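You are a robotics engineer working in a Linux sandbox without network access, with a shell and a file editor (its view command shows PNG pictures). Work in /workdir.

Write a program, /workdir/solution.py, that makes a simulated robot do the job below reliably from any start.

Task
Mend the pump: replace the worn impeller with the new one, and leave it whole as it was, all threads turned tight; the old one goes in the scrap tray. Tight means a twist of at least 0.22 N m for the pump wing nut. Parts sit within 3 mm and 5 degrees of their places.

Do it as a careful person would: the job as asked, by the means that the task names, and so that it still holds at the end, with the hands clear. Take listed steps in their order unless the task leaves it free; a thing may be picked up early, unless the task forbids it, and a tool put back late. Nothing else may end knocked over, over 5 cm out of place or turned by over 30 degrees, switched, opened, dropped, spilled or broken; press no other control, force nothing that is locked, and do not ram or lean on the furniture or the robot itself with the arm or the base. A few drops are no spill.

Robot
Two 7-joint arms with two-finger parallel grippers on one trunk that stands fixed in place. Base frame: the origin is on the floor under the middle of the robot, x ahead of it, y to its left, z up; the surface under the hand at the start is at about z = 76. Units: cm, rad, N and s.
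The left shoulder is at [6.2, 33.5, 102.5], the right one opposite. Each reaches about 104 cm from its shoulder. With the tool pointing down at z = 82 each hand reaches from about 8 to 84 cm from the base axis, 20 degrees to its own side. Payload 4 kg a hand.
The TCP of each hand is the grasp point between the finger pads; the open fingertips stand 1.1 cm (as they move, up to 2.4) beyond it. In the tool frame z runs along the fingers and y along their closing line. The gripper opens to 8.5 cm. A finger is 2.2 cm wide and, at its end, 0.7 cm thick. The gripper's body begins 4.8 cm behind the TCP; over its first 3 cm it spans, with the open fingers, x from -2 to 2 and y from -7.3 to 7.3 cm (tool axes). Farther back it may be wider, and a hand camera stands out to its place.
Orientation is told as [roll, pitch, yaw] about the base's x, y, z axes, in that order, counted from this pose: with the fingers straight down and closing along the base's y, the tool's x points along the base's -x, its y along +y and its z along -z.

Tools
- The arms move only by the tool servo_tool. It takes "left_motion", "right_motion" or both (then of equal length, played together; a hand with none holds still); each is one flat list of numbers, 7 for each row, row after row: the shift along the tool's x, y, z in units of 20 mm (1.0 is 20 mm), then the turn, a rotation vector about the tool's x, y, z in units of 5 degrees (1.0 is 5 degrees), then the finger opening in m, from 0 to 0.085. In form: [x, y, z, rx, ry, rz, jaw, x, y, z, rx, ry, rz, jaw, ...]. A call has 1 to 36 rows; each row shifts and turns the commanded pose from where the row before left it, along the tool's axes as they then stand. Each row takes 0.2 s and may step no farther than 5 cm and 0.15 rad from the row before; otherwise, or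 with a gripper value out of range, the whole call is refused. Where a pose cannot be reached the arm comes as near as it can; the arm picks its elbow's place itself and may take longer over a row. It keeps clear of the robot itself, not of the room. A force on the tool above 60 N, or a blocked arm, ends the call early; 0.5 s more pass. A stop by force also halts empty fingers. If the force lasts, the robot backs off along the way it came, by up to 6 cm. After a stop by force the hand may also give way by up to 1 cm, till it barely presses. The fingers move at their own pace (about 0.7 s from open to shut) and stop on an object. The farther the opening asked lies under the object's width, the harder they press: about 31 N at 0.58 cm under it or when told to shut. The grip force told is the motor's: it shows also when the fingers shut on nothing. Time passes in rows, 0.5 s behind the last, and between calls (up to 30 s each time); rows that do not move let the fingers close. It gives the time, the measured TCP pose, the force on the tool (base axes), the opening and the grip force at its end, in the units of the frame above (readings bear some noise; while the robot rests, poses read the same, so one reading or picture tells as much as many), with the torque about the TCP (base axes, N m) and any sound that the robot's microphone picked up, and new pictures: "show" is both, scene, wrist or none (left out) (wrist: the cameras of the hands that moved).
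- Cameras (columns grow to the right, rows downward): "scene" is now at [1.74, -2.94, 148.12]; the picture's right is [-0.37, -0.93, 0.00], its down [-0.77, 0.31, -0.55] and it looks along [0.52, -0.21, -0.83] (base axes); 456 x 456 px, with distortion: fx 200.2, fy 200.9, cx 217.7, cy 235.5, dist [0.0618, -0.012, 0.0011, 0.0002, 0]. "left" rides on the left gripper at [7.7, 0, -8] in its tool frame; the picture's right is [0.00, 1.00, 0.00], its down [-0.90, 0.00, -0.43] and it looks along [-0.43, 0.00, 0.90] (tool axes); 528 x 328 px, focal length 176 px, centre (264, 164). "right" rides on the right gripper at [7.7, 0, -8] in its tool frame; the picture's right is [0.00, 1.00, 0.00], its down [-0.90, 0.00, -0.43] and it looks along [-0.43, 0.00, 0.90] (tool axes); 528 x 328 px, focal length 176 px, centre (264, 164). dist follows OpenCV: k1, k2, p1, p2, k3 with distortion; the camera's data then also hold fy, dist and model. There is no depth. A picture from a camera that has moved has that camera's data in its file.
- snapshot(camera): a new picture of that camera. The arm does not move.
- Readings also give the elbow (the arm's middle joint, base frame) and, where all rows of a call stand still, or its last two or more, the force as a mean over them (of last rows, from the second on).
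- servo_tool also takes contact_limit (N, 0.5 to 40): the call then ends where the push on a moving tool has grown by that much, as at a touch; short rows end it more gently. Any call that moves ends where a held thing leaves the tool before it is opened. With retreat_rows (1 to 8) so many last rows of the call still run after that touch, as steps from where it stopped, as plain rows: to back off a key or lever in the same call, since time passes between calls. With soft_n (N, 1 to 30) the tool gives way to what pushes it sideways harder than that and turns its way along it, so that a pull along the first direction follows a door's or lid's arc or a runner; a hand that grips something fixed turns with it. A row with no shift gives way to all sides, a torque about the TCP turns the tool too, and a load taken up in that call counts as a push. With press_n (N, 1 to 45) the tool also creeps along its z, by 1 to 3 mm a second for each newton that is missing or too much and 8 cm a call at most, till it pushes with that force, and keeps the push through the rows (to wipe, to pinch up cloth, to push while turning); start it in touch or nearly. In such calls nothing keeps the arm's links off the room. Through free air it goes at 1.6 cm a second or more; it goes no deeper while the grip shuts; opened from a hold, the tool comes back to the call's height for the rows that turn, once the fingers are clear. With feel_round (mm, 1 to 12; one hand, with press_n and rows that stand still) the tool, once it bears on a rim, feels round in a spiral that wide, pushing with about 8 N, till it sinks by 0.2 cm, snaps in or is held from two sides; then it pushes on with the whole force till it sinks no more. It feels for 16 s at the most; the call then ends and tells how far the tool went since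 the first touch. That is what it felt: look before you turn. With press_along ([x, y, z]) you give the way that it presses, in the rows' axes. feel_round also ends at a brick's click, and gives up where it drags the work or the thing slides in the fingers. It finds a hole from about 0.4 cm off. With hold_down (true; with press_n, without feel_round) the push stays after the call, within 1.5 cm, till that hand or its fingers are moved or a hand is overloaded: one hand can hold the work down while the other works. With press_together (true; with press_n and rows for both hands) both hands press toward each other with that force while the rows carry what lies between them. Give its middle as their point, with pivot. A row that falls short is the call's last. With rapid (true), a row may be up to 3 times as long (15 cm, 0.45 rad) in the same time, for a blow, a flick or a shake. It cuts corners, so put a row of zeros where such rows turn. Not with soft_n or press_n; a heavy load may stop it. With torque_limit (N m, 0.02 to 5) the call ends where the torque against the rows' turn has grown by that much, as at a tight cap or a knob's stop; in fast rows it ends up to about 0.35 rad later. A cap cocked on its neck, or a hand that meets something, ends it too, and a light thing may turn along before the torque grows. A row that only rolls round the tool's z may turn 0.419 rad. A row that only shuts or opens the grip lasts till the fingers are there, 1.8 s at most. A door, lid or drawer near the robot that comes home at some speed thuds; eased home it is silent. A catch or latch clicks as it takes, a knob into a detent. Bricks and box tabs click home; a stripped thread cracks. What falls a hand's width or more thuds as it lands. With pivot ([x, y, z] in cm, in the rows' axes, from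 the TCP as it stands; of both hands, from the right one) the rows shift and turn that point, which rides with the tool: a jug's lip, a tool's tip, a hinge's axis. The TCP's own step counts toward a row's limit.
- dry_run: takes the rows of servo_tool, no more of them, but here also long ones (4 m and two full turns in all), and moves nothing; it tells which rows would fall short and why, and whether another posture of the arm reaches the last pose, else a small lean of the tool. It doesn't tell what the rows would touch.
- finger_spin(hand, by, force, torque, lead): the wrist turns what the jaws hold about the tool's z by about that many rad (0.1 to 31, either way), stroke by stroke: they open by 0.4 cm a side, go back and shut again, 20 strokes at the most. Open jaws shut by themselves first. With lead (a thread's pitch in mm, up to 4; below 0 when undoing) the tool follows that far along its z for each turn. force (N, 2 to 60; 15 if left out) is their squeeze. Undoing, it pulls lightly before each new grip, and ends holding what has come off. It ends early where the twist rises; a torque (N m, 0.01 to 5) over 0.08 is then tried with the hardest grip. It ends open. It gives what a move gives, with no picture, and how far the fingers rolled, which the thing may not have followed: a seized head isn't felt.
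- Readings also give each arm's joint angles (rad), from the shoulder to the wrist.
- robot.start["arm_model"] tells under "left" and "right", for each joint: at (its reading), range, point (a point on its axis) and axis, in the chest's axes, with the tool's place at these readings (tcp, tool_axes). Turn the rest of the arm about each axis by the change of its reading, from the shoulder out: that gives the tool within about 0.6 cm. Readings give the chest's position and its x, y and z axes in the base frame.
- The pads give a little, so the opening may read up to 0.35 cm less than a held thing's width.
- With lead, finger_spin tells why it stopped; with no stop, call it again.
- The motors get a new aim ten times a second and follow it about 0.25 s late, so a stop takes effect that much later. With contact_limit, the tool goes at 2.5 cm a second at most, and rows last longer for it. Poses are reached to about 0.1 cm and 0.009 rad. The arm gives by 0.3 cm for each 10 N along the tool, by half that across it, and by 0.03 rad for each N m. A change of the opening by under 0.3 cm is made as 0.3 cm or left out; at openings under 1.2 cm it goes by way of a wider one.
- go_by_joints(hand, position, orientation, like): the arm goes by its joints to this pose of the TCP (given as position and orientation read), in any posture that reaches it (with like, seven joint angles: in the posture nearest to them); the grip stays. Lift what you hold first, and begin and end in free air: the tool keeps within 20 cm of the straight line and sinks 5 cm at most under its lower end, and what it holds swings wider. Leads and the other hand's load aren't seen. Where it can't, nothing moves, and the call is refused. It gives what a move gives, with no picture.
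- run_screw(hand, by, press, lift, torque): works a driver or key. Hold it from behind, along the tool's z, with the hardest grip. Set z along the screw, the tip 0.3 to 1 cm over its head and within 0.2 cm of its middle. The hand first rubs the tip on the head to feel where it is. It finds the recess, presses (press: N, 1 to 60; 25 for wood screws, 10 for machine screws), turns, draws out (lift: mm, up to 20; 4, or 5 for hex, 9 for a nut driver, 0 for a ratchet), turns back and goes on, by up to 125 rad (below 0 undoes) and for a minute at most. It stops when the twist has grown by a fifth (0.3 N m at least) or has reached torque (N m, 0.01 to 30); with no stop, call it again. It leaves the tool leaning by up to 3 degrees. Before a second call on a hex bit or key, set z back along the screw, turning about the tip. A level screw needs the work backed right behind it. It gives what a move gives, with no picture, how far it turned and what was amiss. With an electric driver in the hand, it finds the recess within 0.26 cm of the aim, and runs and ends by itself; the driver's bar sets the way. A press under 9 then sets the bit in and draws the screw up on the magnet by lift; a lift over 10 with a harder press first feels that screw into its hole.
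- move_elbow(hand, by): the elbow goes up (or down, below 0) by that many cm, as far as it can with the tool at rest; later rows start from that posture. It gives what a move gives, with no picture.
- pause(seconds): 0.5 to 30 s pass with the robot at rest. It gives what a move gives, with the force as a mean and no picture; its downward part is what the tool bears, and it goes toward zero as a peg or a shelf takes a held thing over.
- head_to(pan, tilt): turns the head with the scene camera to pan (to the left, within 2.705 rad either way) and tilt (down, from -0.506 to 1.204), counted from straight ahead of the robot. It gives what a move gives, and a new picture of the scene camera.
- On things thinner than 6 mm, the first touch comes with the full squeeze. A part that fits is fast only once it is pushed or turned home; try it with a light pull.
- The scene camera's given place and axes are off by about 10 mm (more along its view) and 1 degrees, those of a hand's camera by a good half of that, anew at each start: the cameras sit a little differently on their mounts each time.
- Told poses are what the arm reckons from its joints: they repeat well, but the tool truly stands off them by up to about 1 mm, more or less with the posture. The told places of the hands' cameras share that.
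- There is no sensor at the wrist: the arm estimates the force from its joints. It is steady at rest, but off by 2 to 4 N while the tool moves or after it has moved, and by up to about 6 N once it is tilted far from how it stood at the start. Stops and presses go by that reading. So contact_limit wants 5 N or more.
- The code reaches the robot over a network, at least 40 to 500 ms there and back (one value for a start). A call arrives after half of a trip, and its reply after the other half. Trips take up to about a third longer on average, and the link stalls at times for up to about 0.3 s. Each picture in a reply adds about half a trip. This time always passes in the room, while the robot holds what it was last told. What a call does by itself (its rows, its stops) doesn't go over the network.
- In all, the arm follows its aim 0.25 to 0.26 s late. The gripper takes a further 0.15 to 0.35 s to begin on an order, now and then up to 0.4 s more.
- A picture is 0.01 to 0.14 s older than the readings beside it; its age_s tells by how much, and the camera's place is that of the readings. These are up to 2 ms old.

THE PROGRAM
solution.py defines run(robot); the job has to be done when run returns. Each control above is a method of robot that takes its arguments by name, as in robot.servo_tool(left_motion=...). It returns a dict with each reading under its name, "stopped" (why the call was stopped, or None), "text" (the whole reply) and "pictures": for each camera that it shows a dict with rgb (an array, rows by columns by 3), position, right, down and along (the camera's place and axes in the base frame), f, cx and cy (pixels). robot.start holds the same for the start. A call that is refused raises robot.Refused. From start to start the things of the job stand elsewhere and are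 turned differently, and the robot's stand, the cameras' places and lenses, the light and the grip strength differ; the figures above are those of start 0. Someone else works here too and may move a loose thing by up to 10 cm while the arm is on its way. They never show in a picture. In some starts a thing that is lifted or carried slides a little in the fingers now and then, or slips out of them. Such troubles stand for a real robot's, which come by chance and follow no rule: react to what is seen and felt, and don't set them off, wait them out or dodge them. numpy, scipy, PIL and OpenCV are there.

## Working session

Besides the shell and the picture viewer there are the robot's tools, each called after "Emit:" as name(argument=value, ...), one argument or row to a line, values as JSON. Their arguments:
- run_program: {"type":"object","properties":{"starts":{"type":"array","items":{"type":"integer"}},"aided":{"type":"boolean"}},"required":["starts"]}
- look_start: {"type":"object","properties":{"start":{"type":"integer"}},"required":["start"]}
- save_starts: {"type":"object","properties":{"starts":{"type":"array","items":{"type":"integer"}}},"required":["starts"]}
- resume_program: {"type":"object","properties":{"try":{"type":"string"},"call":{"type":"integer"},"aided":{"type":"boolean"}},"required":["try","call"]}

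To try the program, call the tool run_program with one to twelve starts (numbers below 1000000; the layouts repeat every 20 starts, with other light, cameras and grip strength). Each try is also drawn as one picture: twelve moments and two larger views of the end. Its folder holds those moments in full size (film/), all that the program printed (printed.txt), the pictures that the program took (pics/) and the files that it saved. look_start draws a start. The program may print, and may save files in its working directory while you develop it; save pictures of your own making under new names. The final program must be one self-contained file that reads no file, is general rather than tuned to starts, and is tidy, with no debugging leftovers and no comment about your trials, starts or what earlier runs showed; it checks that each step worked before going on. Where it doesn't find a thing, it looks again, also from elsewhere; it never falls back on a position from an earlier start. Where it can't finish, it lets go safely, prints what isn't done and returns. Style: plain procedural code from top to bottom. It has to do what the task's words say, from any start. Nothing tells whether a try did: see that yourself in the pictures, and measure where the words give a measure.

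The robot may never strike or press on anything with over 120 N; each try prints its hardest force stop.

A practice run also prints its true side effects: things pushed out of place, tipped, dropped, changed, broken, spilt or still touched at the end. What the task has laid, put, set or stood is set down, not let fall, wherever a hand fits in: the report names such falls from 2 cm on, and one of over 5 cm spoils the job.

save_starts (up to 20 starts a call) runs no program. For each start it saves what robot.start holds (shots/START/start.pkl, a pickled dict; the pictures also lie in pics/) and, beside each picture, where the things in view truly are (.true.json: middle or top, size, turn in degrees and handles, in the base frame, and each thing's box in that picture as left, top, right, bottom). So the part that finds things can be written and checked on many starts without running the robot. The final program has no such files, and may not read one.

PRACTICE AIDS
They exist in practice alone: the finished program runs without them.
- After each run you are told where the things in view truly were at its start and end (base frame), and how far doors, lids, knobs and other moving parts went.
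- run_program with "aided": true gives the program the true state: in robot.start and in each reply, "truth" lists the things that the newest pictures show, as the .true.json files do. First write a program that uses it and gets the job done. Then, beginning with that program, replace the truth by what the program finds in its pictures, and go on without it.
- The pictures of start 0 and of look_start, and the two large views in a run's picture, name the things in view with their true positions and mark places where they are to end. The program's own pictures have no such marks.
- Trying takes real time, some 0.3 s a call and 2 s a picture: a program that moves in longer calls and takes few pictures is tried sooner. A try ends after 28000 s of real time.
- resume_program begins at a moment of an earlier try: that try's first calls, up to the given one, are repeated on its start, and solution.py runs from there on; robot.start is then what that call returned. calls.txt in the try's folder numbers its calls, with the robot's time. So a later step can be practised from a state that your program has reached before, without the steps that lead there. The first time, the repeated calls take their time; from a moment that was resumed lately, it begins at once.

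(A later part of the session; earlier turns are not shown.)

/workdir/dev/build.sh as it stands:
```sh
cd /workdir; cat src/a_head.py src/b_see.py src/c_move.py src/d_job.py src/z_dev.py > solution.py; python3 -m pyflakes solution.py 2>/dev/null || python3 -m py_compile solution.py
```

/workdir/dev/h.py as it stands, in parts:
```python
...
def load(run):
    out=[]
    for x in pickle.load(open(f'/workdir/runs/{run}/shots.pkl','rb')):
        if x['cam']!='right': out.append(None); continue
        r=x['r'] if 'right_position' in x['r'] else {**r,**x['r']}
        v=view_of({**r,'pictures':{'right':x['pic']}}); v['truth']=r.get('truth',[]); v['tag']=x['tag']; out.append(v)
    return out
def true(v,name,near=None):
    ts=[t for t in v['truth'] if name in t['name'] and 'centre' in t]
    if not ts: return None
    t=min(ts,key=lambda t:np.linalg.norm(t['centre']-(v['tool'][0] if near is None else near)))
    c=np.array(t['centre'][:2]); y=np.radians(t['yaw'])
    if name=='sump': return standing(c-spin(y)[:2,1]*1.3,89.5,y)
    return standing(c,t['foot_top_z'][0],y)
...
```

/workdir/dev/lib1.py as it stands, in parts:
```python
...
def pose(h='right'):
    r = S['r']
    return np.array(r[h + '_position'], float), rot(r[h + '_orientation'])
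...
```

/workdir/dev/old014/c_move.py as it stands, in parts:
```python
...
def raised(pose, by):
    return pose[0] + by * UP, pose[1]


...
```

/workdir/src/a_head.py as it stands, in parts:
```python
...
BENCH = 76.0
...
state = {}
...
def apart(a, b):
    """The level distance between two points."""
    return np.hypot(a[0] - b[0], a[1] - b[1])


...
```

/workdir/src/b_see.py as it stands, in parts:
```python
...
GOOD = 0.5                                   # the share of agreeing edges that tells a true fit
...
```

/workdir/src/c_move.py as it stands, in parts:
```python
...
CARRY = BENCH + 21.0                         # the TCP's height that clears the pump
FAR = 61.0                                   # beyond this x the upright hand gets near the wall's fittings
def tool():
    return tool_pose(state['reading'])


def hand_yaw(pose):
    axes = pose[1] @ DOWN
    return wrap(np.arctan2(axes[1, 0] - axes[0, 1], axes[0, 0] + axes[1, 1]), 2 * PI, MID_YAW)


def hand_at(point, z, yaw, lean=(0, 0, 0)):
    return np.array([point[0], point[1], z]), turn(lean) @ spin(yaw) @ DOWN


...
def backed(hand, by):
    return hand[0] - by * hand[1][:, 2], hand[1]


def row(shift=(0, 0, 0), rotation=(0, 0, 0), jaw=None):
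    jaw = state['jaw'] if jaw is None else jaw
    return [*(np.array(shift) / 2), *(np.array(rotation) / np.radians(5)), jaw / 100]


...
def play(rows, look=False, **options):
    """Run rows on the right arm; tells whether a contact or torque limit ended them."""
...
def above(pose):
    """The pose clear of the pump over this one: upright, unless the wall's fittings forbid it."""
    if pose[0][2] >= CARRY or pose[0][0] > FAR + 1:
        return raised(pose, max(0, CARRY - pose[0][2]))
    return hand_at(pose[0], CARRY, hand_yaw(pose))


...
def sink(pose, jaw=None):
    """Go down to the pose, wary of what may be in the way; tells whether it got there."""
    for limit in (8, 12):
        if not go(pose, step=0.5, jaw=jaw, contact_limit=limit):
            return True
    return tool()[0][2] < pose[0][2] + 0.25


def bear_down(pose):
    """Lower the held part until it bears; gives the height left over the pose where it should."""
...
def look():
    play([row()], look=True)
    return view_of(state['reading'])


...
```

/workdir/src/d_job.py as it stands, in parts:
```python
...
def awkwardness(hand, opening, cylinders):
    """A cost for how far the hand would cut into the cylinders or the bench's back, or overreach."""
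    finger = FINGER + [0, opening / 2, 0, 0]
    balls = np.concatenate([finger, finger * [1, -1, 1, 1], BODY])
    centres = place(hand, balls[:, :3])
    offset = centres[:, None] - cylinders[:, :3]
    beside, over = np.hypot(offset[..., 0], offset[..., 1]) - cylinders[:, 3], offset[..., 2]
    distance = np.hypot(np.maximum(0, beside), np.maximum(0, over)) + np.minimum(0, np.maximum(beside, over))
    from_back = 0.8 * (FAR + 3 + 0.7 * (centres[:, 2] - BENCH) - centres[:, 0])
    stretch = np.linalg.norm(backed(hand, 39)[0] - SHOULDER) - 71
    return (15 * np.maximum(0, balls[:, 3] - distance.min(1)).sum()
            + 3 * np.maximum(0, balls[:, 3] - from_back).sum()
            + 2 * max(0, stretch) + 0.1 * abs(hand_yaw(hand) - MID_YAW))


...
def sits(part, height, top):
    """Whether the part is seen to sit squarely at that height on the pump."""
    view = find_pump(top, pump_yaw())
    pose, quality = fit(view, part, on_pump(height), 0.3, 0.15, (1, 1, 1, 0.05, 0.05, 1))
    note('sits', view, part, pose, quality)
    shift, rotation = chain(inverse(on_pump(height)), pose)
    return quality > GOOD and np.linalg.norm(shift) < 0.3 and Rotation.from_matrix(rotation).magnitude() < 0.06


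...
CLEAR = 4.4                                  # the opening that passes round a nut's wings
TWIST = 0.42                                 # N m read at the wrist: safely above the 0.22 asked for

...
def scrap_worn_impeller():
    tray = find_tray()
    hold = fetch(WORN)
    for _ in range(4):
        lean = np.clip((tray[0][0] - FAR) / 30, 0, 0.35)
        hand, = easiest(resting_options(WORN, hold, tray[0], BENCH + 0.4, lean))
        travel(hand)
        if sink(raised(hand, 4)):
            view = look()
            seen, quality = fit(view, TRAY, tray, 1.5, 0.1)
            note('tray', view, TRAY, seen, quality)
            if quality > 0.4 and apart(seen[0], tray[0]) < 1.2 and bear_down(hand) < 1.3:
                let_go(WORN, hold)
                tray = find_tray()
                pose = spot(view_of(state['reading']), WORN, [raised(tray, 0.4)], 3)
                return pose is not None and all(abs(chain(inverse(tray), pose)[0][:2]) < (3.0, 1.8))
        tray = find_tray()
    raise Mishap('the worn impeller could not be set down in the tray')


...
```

View /workdir/dev/a.png

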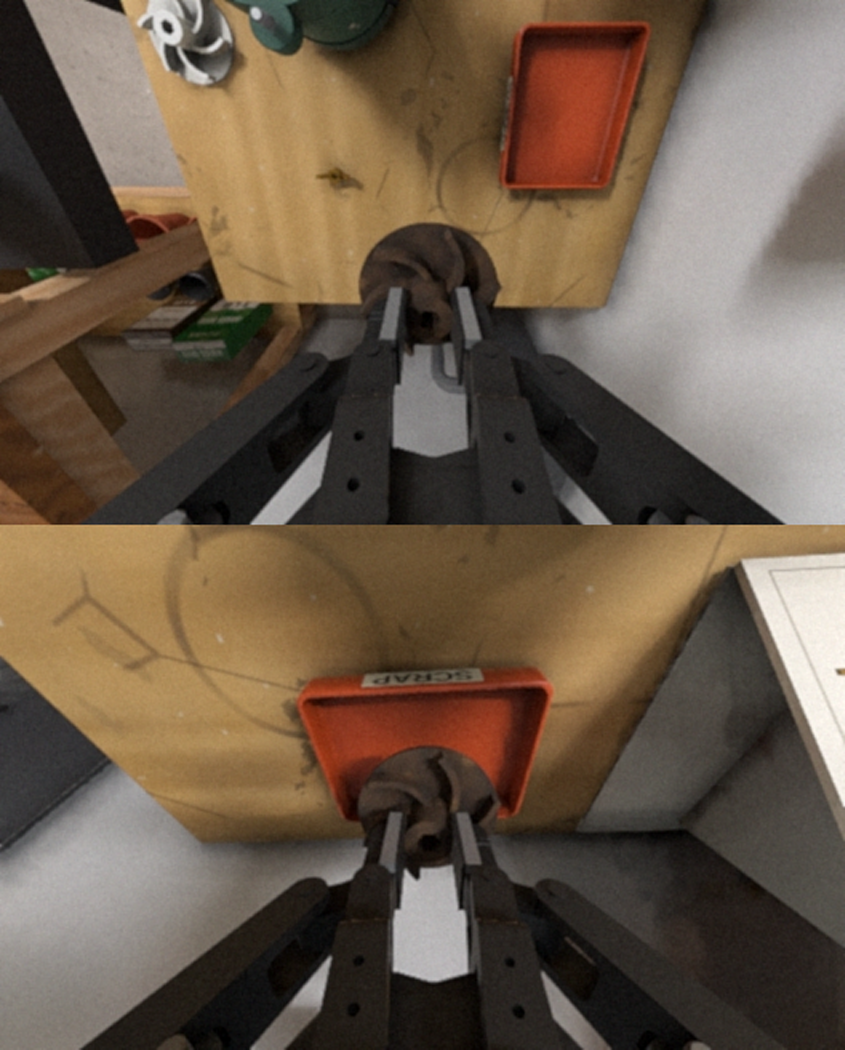

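View /workdir/runs/022_start11/film.png

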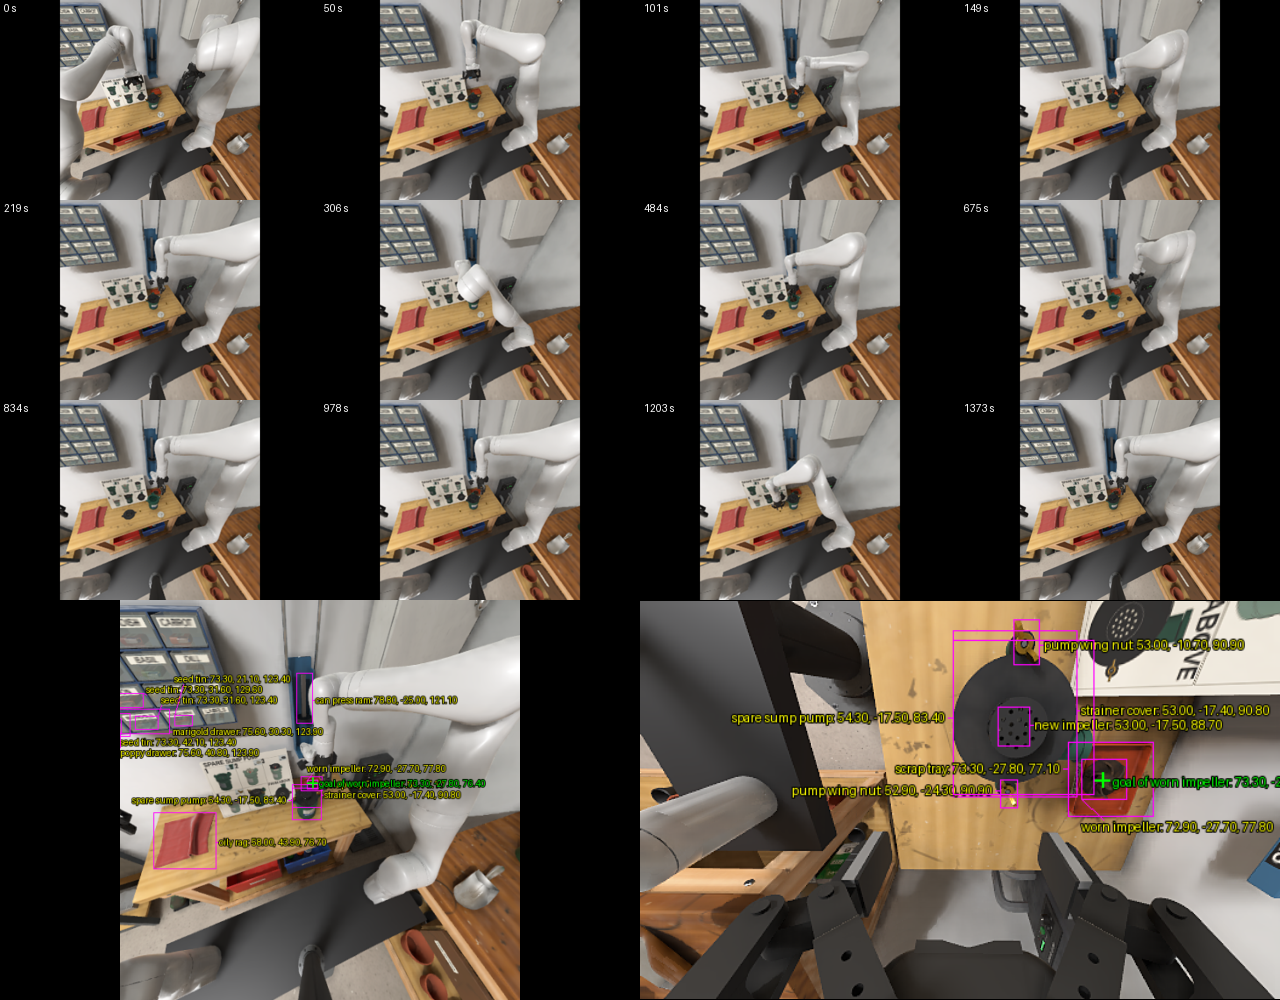

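```bash
cd /workdir; cat dev/x.sh; sed -n 286,292p runs/022_start11/calls.txt | cut -c1-200; cat > dev/x3.py <<'E'

def run(robot):
    state.update(robot=robot, reading=robot.start, jaw=0, held=None, calibrated=True, at={}, failed=[], mount=np.zeros(6))
    def show(tag):
        r = state['reading']; print(tag, r['right_position'], r['right_orientation'], r['right_force'], r['right_wrist_torque'], r['right_elbow'], r['right_joint angles'], r['stopped'])
    show('start')
    for k in range(3):
        play([row(tool()[1].T @ [0, 0, -0.2])] + [row()] * 4); show(k)
    r = robot.head_to(pan=-0.3, tilt=0.6)
    r = robot.head_to(pan=-0.9, tilt=0.5)
E
cat src/a_head.py src/b_see.py src/c_move.py src/d_job.py dev/x3.py > solution.py
```

```text
# usage: bash dev/x.sh dev/xN.py RUN  -> solution.py = program + experiment (defines trial()); state is taken from RUN's shots
cd /workdir; bash dev/build.sh
python3 - "$1" "$2" <<'P'
import sys,pickle
S=pickle.load(open(f'/workdir/runs/{sys.argv[2]}/shots.pkl','rb'))
py=[t for s in S for t in s['r'].get('truth',[]) if 'sump' in t['name'] and 'centre' in t][0]['centre'][1]
open('/workdir/solution.py','a').write(f'''
def _run(robot):
    state.update(robot=robot, reading=robot.start, jaw=0, held=None, calibrated=True, at={{}}, failed=[], wood=43.0, strokes={{n['name']: 0 for n in NUTS}},
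                 mount=np.array({[float(a) for a in S[-1]['mount']]}), pump=standing([53, {py}], BENCH, -PI/2))
    trial()
def truth(name):
    return [(t['centre'], t['yaw'], t['tilt']) for t in state['reading'].get('truth', []) if name in t['name'] and 'centre' in t]
'''+open(sys.argv[1]).read())
P
286 586.7 s servo_tool
287 586.9 s dry_run
288 589.8 s servo_tool
289 593.6 s servo_tool
290 594.9 s servo_tool
291 598.9 s servo_tool
292 599.6 s servo_tool
```

Emit:
resume_program(
  try="022_start11",
  call=289,
)

```text
start 11: the program ran to its end; ended at 601 s after 5 calls; force stops 0; side effects: wj pu worn is still touched; picture: runs/023_start11/film.png
truly, at the start (base frame, cm): new impeller middle [39.6, -21.7, 77.4], turned -60.0 degrees; strainer cover middle [53.0, -17.5, 90.8], turned -90.0 degrees; pump wing nut middle [53.0, -10.7, 90.9], turned -90.0 degrees; pump wing nut middle [53.0, -24.3, 90.9], turned -90.0 degrees; scrap tray top [73.3, -27.8, 76.4], turned -90.0 degrees; spare sump pump middle [54.3, -17.5, 83.4], turned -90.0 degrees; labels drawer middle [75.6, 9.2, 123.9], slid to 0.0 (shut 0.0, open 11.2); pump leaflet middle [73.6, 6.5, 89.3], turned -90.0 degrees; zinnia drawer middle [75.6, 9.2, 130.1], slid to 0.0 (shut 0.0, open 11.2); sunflower drawer middle [75.6, 19.7, 123.9], slid to 0.0 (shut 0.0, open 11.2); can press ram middle [78.8, -25.0, 121.1], slid to -0.0 (shut 0.0, open 13.0); seed tin middle [73.3, 10.6, 135.8], turned -87.0 degrees; seed tin middle [73.3, 21.1, 129.6], turned -88.0 degrees; dill drawer middle [75.6, 9.2, 136.3], slid to -0.0 (shut 0.0, open 11.2); aster drawer middle [75.6, 19.7, 130.1], slid to -0.0 (shut 0.0, open 11.2); seed tin middle [73.3, 21.1, 135.8], turned -91.0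 degrees
truly, at the end (base frame, cm): new impeller middle [39.6, -21.7, 77.4], turned -60.0 degrees; strainer cover middle [51.0, 10.5, 77.3], turned -90.0 degrees; pump wing nut middle [50.9, -1.5, 76.9], turned 180.0 degrees; pump wing nut middle [51.1, -33.5, 76.9], turned 179.0 degrees; worn impeller middle [73.0, -27.8, 87.9], turned -127.0 degrees; scrap tray top [73.3, -27.8, 76.4], turned -90.0 degrees; scrap tray middle [73.3, -27.8, 77.1], turned -90.0 degrees; spare sump pump middle [54.3, -17.5, 83.4], turned -90.0 degrees; can press ram middle [78.8, -25.0, 121.1], slid to -0.0 (shut 0.0, open 13.0); pump leaflet middle [73.6, 6.5, 89.3], turned -90.0 degrees; oily rag middle [58.0, 43.9, 76.7], its own corners [[45.7, 55.1, 76.5], [45.9, 34.3, 76.3], [69.6, 32.0, 76.3], [70.2, 55.7, 76.5]], 85% lying open
truly, parts that move: labels drawer slides from 0 (shut) to 112 (open) mm: 0 at the start, 0 to 0 on the way, 0 at the end; zinnia drawer slides from 0 (shut) to 112 (open) mm: 0 at the start, 0 to 0 on the way, 0 at the end; sunflower drawer slides from 0 (shut) to 112 (open) mm: 0 at the start, 0 to 0 on the way, 0 at the end; can press ram slides from 0 (shut) to 130 (open) mm: -0 at the start, -0 to -0 on the way, -0 at the end; dill drawer slides from 0 (shut) to 112 (open) mm: -0 at the start, -0 to -0 on the way, -0 at the end; aster drawer slides from 0 (shut) to 112 (open) mm: -0 at the start, -0 to -0 on the way, -0 at the end; poppy drawer slides from 0 (shut) to 112 (open) mm: -0 at the start, -0 to -0 on the way, -0 at the end; marigold drawer slides from 0 (shut) to 112 (open) mm: 0 at the start, 0 to 0 on the way, 0 at the end
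start [71.97, -27.74, 90.4] [0.021, -0.349, -0.051] [-0.3, -1.1, 1.3] [0.09, -0.02, 0.04] [35.61, -41.39, 131.21] [-0.255, 0.829, -0.681, 1.314, 0.724, 0.873, 2.527] stopped in row 16 (right hand): the force on the tool changed by as much as was asked; the commanded pose now lies on the row's line, as far along as the tool got
0 [71.95, -27.82, 90.39] [0.019, -0.347, -0.051] [-1.2, 0.1, 3.8] [-0.06, -0.16, 0.11] [35.61, -41.39, 131.21] [-0.255, 0.829, -0.681, 1.312, 0.724, 0.876, 2.529] None
1 [72.01, -27.79, 90.38] [0.019, -0.353, -0.051] [-1.1, -0.2, 6.3] [-0.09, -0.14, 0.05] [35.61, -41.39, 131.21] [-0.255, 0.827, -0.679, 1.318, 0.728, 0.867, 2.522] None
2 [72.04, -27.8, 90.37] [0.019, -0.356, -0.05] [0.0, 0.0, 8.3] [-0.14, -0.16, 0.03] [35.5, -41.41, 131.31] [-0.255, 0.827, -0.677, 1.321, 0.73, 0.862, 2.52] None
```

```bash
cd /workdir; ls runs/023_start11/pics runs/023_start11/film; python3 - <<'E'
import glob, cv2, numpy as np
f=sorted(glob.glob('runs/023_start11/pics/*scene*.png'))[-2:]
a=np.concatenate([cv2.imread(x) for x in f],1)
cv2.imwrite('dev/a.png',cv2.resize(a,None,fx=1.7,fy=1.7,interpolation=cv2.INTER_CUBIC))
E
```

```text
runs/023_start11/film:
00_0s.png
01_34s.png
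02_62s.png
03_95s.png
04_122s.png
05_157s.png
06_205s.png
07_259s.png
08_325s.png
09_436s.png
10_542s.png
11_601s.png

runs/023_start11/pics:
337_scene.json
337_scene.png
338_scene.json
338_scene.png
```

View /workdir/dev/a.png

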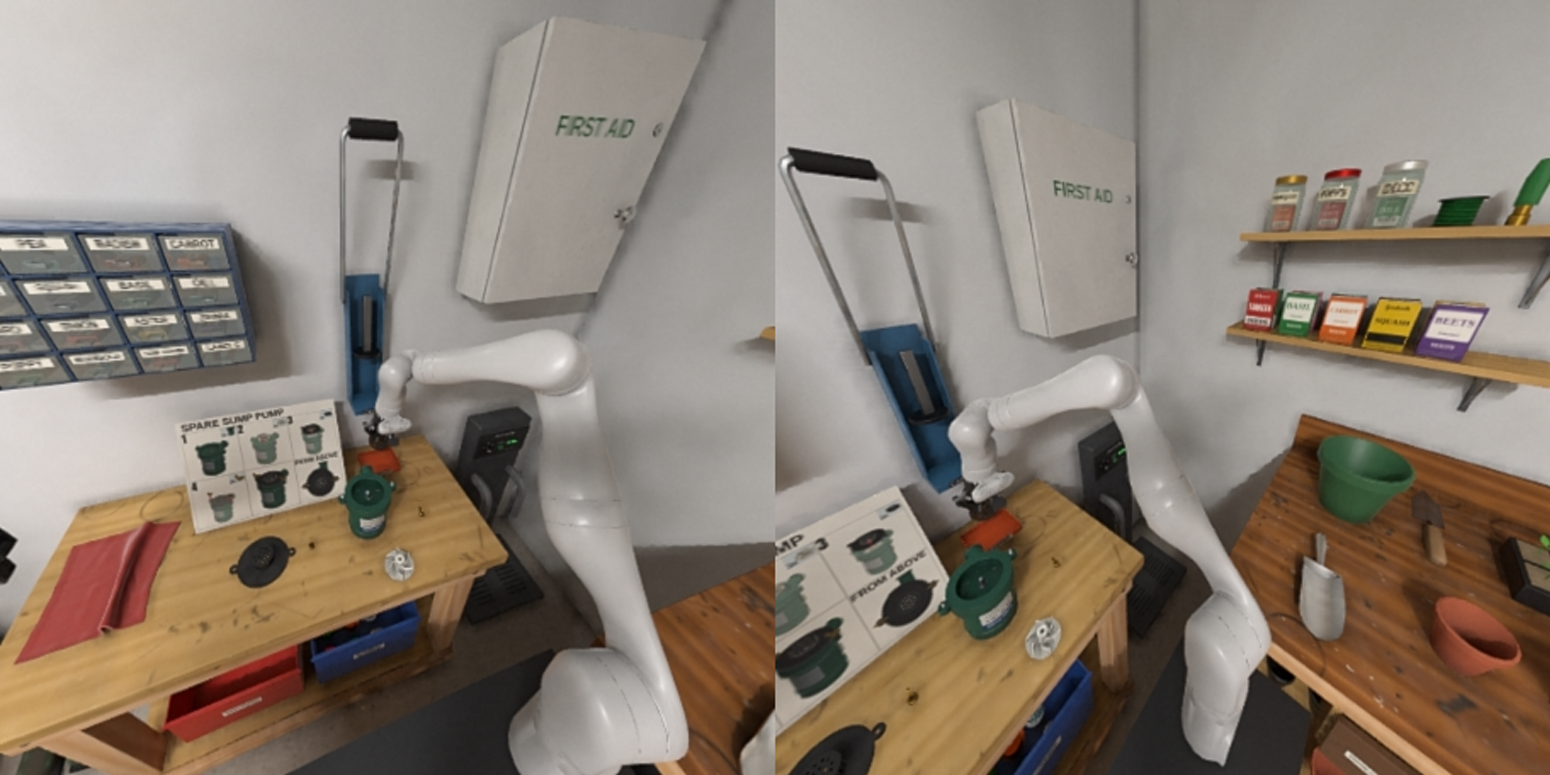

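```bash
cd /workdir
python3 - <<'E'
import re, glob, numpy as np
pat=re.compile(r'c(\d+) t(\d+) \[(.*?)\] \[(.*?)\] F\[(.*?)\] T(\S+) w(\S+)')
d=[];e=[];f=[]
for fn in glob.glob('runs/01[78]_*/log.txt')+glob.glob('runs/022_*/log.txt'):
    last=None; lines=open(fn).read().split('\n')
    for i,l in enumerate(lines):
        m=pat.search(l)
        if not m: continue
        cur=(np.array(eval('['+m[3]+']')),np.array(eval('['+m[4]+']')),float(m[6]),float(m[7]))
        if last and np.linalg.norm(cur[0]-last[0])<0.2 and np.linalg.norm(cur[1]-last[1])<0.02:
            if cur[3]-last[3]>1 and cur[0][2]<85: d.append(cur[2]-last[2])
            if abs(cur[3]-last[3])<0.1: e.append(cur[2]-last[2])
        last=cur
    for l in lines:
        if ' open ' in l: a=l.split(); f.append(round(float(a[-2])-float(a[-1]),2))
print('open no load',len(d),np.std(d),np.min(d),np.max(d)); print('still',len(e),np.std(e)); print(sorted(f))
E
grep -h 'sits' runs/01[78]_*/log.txt runs/022*/log.txt | grep impeller | sed 's/.*impeller//' | tr '\n' ';'; echo; grep -h 'sits' runs/01[78]_*/log.txt runs/022*/log.txt | grep cover | sed 's/.*cover//' | tr '\n' ';'; echo;  grep -h ' tray #' runs/01[78]_*/log.txt runs/022*/log.txt | wc -l
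```

```text
open no load 126 0.04999370078737658 -0.14 0.27
still 2971 0.05312142604067459
[0.22, 0.25, 0.34, 0.35, 0.37, 0.39, 0.39, 0.39, 0.4, 0.4, 0.4, 0.41, 0.42, 0.42, 0.43, 0.43, 0.44, 0.47, 0.49, 0.5, 0.5, 0.52, 0.53, 0.55, 0.56, 0.59, 0.66, 0.68, 0.71]
 [ 53.07 -17.46  87.37] -89.3 0.5 q0.91; [ 52.93 -17.49  87.26] -89.8 0.4 q0.90; [ 53.   -22.55  87.46] -90.5 0.8 q0.91; [ 53.12 -17.59  87.31] -90.0 0.3 q0.91; [ 53.02 -17.74  87.5 ] -88.9 0.7 q0.89; [ 53.14 -17.44  87.41] -94.8 0.5 q0.91; [ 53.16 -17.41  87.37] -89.4 0.5 q0.93; [ 52.91 -22.56  87.28] -90.7 0.5 q0.91; [ 53.01 -17.6   87.39] -89.2 0.5 q0.89; [ 53.06 -22.65  87.4 ] -90.8 0.5 q0.91; [ 53.09 -27.52  87.36] -90.4 0.5 q0.88; [ 53.08 -17.62  87.55] -90.4 1.2 q0.78; [ 53.14 -17.53  87.52] -89.8 1.0 q0.90; [ 53.08 -17.46  87.47] -90.4 0.5 q0.91; [ 53.06 -17.55  87.6 ] -89.6 0.9 q0.89; [ 53.03 -17.51  87.56] -87.7 1.2 q0.85; [ 53.03 -17.55  87.36] -90.1 0.6 q0.91; [ 52.89 -17.46  87.37] -89.3 0.7 q0.91;
 [ 53.09 -17.48  89.51] -89.4 0.2 q0.98; [ 52.93 -17.51  89.52] -89.8 0.1 q0.98; [ 53.01 -22.61  89.55] -89.9 0.2 q0.97; [ 53.17 -17.54  89.5 ] -90.1 0.3 q0.96; [ 52.94 -17.69  89.49] -89.8 0.2 q0.98; [ 53.08 -17.46  89.48] -89.7 0.3 q0.97; [ 52.94 -22.61  89.54] -90.2 0.1 q0.98; [ 53.   -17.62  89.55] -89.7 0.1 q0.97; [ 53.11 -27.51  89.44] -90.6 0.2 q0.95; [ 52.95 -17.65  89.46] -89.9 0.3 q0.94; [ 53.08 -17.47  89.52] -90.1 0.3 q0.98; [ 53.04 -17.55  89.55] -90.3 0.3 q0.98; [ 53.02 -17.47  89.5 ] -89.9 0.2 q0.98; [ 53.02 -17.48  89.47] -90.2 0.2 q0.98; [ 52.9  -17.43  89.55] -89.4 0.0 q0.97;
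16
```

```bash
cd /workdir; python3 - <<'E'
import re
def sub(fn,a,b):
    s=open(fn).read(); assert s.count(a)==1,(fn,a,s.count(a)); open(fn,'w').write(s.replace(a,b))
sub('src/c_move.py','''    """The pose clear of the pump over this one: upright, unless the wall's fittings forbid it."""
    if pose[0][2] >= CARRY or pose[0][0] > FAR + 1:
        return raised(pose, max(0, CARRY - pose[0][2]))
    return hand_at(pose[0], CARRY, hand_yaw(pose))
''','''    """The pose clear of the pump over this one; near the wall's fittings the hand keeps its lean."""
    if pose[0][2] >= CARRY:
        return pose
    if pose[0][0] > FAR + 1:
        return backed(pose, (pose[0][2] - CARRY) / pose[1][2, 2])
    return hand_at(pose[0], CARRY, hand_yaw(pose))
''')
sub('src/d_job.py','''    from_back = 0.8 * (FAR + 3 + 0.7 * (centres[:, 2] - BENCH) - centres[:, 0])
''','''    from_back = 0.8 * (FAR + np.minimum(3 + 0.7 * (centres[:, 2] - BENCH), 13) - centres[:, 0])
''')
sub('src/d_job.py','''    return quality > GOOD and np.linalg.norm(shift) < 0.3 and Rotation.from_matrix(rotation).magnitude() < 0.06
''','''    return quality > GOOD and all(abs(shift) < (0.25, 0.25, 0.6)) and Rotation.from_matrix(rotation).magnitude() < 0.06
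''')
sub('src/d_job.py',"TWIST = 0.42 ","TWIST = 0.47 ")
sub('src/d_job.py',"lean = np.clip((tray[0][0] - FAR) / 30, 0, 0.35)","lean = np.clip((tray[0][0] - FAR) / 35, 0, 0.47)")
sub('src/d_job.py',"        if sink(raised(hand, 4)):\n            view = look()","        if sink(backed(hand, 4)):\n            view = look()")
sub('src/d_job.py',"apart(seen[0], tray[0]) < 1.2 and bear_down(hand) < 1.3","apart(seen[0], tray[0]) < 1.6 and bear_down(hand) < 1.3")
E
grep -h -A0 ' tray #' runs/01[78]_*/log.txt runs/022*/log.txt; python3 - <<'E'
import glob, json
for s in range(20):
    f=glob.glob(f'/workdir/shots/{s}/pics/*scene*.true.json')
    if not f: print(s,'none'); continue
    T=json.load(open(f[0])); T=T if isinstance(T,list) else T.get('things',T)
    print(s,[(t['name'][:5],t.get('centre') or t.get('top')) for t in T if any(k in t['name'] for k in ('new imp','scrap','strainer'))])
E
```

```text
444    tray #20 scrap tray [ 49.   -40.44  75.94] -92.0 0.0 q0.88
--
429    tray #19 scrap tray [ 71.85 -28.45  75.92] -68.9 0.0 q0.78
--
460    tray #23 scrap tray [ 54.04 -41.03  76.02] -72.6 0.0 q0.82
--
471    tray #19 scrap tray [ 62.9  -36.28  75.94] -66.4 0.0 q0.95
--
438    tray #19 scrap tray [ 72.22 -33.19  75.95] -54.5 0.1 q0.75
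--
461    tray #23 scrap tray [ 55.09 -39.14  75.94] -114.4 0.0 q0.97
--
564    tray #38 scrap tray [ 60.32 -45.3   75.98] -83.1 0.1 q0.97
--
480    tray #31 scrap tray [ 66.39 -34.46  75.98] -81.3 0.0 q0.88
--
543    tray #28 scrap tray [ 63.7  -42.05  75.98] -75.4 0.0 q0.93
--
563    tray #31 scrap tray [ 54.12 -48.53  75.93] -92.9 0.1 q0.93
--
579    tray #33 scrap tray [ 66.26 -34.17  76.05] -87.4 0.0 q0.70
--
434    tray #19 scrap tray [ 52.84 -38.9   75.99] -114.5 0.0 q0.93
--
477    tray #19 scrap tray [ 69.72 -30.81  76.02] -99.0 0.1 q0.97
--
817    tray #46 scrap tray [ 74.08 -27.73  76.  ] -89.9 0.3 q0.86
--
453    tray #23 scrap tray [ 63.66 -37.05  75.95] -102.6 0.0 q0.97
--
515    tray #19 scrap tray [ 72.32 -32.09  76.  ] -93.6 0.0 q0.97
0 [('new i', [39.8, -21.4, 77.4]), ('strai', [53.0, -17.5, 90.8]), ('scrap', [49.2, -40.5, 76.4])]
1 [('new i', [43.1, -39.8, 77.4]), ('strai', [53.0, -17.5, 90.8]), ('scrap', [56.0, -36.6, 76.4])]
2 [('new i', [38.8, -35.6, 77.4]), ('strai', [53.0, -27.5, 90.8]), ('scrap', [54.2, -48.6, 76.4]), ('scrap', [54.2, -48.6, 77.1])]
3 [('new i', [47.1, -42.7, 77.4]), ('strai', [53.0, -17.5, 90.8]), ('scrap', [62.9, -36.2, 76.4])]
4 [('new i', [54.4, -42.6, 77.4]), ('strai', [53.0, -17.5, 90.8]), ('scrap', [66.3, -33.9, 76.4])]
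5 [('new i', [45.1, -37.5, 77.4]), ('strai', [53.0, -17.5, 90.8]), ('scrap', [71.9, -33.4, 76.4])]
6 [('new i', [49.6, -42.3, 77.4]), ('strai', [53.0, -22.5, 90.8]), ('scrap', [68.0, -41.2, 76.4])]
7 [('new i', [47.0, -2.9, 77.4]), ('strai', [53.0, -17.5, 90.8]), ('scrap', [55.0, -39.2, 76.4])]
8 [('new i', [41.8, -35.7, 77.4]), ('strai', [53.0, -17.5, 90.8]), ('scrap', [67.9, -35.1, 76.4])]
9 [('new i', [37.6, -20.8, 77.4]), ('strai', [53.0, -17.5, 90.8]), ('scrap', [52.8, -38.9, 76.4]), ('scrap', [52.8, -38.9, 77.1])]
10 [('new i', [51.5, -32.9, 77.4]), ('strai', [53.0, -17.5, 90.8]), ('scrap', [69.7, -30.9, 76.4])]
11 [('new i', [39.6, -21.7, 77.4]), ('strai', [53.0, -17.5, 90.8]), ('scrap', [73.3, -27.8, 76.4])]
12 [('new i', [48.3, -39.0, 77.4]), ('strai', [53.0, -17.5, 90.8]), ('scrap', [63.7, -37.0, 76.4])]
13 [('new i', [42.1, -39.5, 77.4]), ('strai', [53.0, -17.5, 90.8]), ('scrap', [71.2, -28.9, 76.4])]
14 [('new i', [45.4, -37.3, 77.4]), ('strai', [53.0, -22.5, 90.8]), ('scrap', [60.4, -45.3, 76.4])]
15 [('new i', [54.8, -33.7, 77.4]), ('strai', [53.0, -17.5, 90.8]), ('scrap', [72.4, -32.2, 76.4])]
16 [('new i', [50.0, -35.7, 77.4]), ('strai', [53.0, -17.5, 90.8]), ('scrap', [66.4, -34.5, 76.4])]
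17 [('new i', [39.7, -41.7, 77.4]), ('strai', [53.0, -22.5, 90.8]), ('scrap', [54.1, -41.0, 76.4]), ('scrap', [54.1, -41.0, 77.1])]
18 [('new i', [47.3, -34.7, 77.4]), ('strai', [53.0, -17.5, 90.8]), ('scrap', [62.6, -37.5, 76.4])]
19 [('new i', [41.7, -43.2, 77.4]), ('strai', [53.0, -22.5, 90.8]), ('scrap', [63.7, -42.0, 76.4])]
```

```bash
cd /workdir; python3 - <<'E'
def sub(fn,a,b):
    s=open(fn).read(); assert s.count(a)==1,(fn,a,s.count(a)); open(fn,'w').write(s.replace(a,b))
sub('src/c_move.py','''        return backed(pose, (pose[0][2] - CARRY) / pose[1][2, 2])
''','''        return np.r_[backed(pose, CARRY - pose[0][2])[0][:2], CARRY], pose[1]
''')
E
python3 - <<'E'
import re, glob
pat=re.compile(r'c(\d+) t(\d+) \[(.*?)\] .* w(\S+)')
for fn in sorted(glob.glob('runs/01[578]_*/log.txt')+glob.glob('runs/022_*/log.txt')):
    L=open(fn).read().split('\n'); C=[(i,pat.search(l)) for i,l in enumerate(L) if pat.search(l)]
    for n,(i,m) in enumerate(C):
        if 'left the tool' in L[i] or 'held thing' in L[i]:
            k=n-1
            while k>0 and abs(float(C[k-1][1][4])-float(C[n-1][1][4]))<0.25: k-=1
            print(fn[5:16], 'w',C[n-1][1][4],'grip t',C[k][1][2],'at',C[k][1][3],'-> lost t',m[2],m[3], 'calls',n-k)
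E
bash dev/build.sh; cat dev/x2.py >> solution.py; echo "SEED = 0; LIMIT = {'cover': 0, 'new impeller': 1, 'worn impeller': 1}" >> solution.py
```

```text
017_start10 w 1.29 grip t 172 at 52.99, -24.35, 93.21 -> lost t 185 50.92, -1.49, 85.29 calls 5
017_start10 w 4.39 grip t 378 at 53.06, -10.66, 93.42 -> lost t 380 53.07, -10.67, 93.17 calls 1
017_start11 w 4.4 grip t 172 at 53.01, -24.3, 93.44 -> lost t 175 52.98, -24.38, 93.18 calls 1
017_start13 w 5.43 grip t 518 at 49.91, 10.64, 79.06 -> lost t 520 49.96, 10.64, 83.12 calls 1
017_start17 w 1.29 grip t 168 at 52.97, -29.4, 93.32 -> lost t 177 51.01, -6.44, 94.29 calls 5
017_start17 w 5.43 grip t 549 at 51.02, 5.96, 79.26 -> lost t 554 49.41, -1.42, 97.75 calls 3
017_start7/ w 1.29 grip t 172 at 53.09, -24.27, 93.35 -> lost t 180 56.47, -1.81, 96.84 calls 4
018_start12 w 1.15 grip t 315 at 53.02, -10.75, 93.25 -> lost t 322 52.99, -10.74, 96.85 calls 6
018_start14 w 4.85 grip t 693 at 47.49, -8.1, 97.02 -> lost t 712 49.05, -8.32, 79.07 calls 11
018_start18 w 0.55 grip t 478 at 51.02, -10.77, 96.94 -> lost t 479 51.0, -10.78, 96.89 calls 1
018_start19 w 2.24 grip t 670 at 42.09, -40.75, 80.15 -> lost t 672 42.13, -40.75, 84.11 calls 2
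018_start4/ w 3.48 grip t 857 at 53.88, -40.72, 78.49 -> lost t 859 55.28, -40.31, 83.95 calls 1
018_start4/ w 3.48 grip t 900 at 56.95, -39.1, 78.49 -> lost t 941 49.75, -33.57, 88.6 calls 15
018_start9/ w 5.44 grip t 591 at 50.42, 11.09, 79.08 -> lost t 595 50.53, 11.08, 96.22 calls 3
018_start9/ w 1.29 grip t 966 at 50.88, -1.69, 78.63 -> lost t 968 50.9, -1.71, 82.65 calls 1
018_start9/ w 1.33 grip t 1374 at 43.27, -17.22, 78.79 -> lost t 1376 39.3, -16.72, 85.71 calls 1
022_start10 w 5.45 grip t 576 at 51.06, 10.56, 79.13 -> lost t 581 51.52, 5.23, 97.02 calls 3
022_start11 w 5.44 grip t 398 at 52.97, -17.48, 92.55 -> lost t 410 51.06, 10.54, 81.53 calls 4
022_start11 w 2.24 grip t 493 at 53.01, -17.56, 91.38 -> lost t 506 61.26, -32.39, 97.68 calls 6
022_start11 w 2.24 grip t 543 at 61.71, -32.18, 80.12 -> lost t 547 61.55, -31.46, 97.02 calls 3
022_start12 w 1.33 grip t 343 at 53.0, -10.72, 93.1 -> lost t 352 53.05, -10.74, 96.78 calls 5
022_start12 w 1.29 grip t 854 at 57.05, -2.55, 78.61 -> lost t 858 56.98, -2.73, 96.87 calls 3
022_start15 w 1.3 grip t 690 at 45.83, -31.95, 78.72 -> lost t 695 46.82, -30.88, 97.01 calls 3
022_start15 w 1.3 grip t 750 at 46.51, -31.41, 78.57 -> lost t 756 48.04, -29.69, 97.0 calls 3
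```

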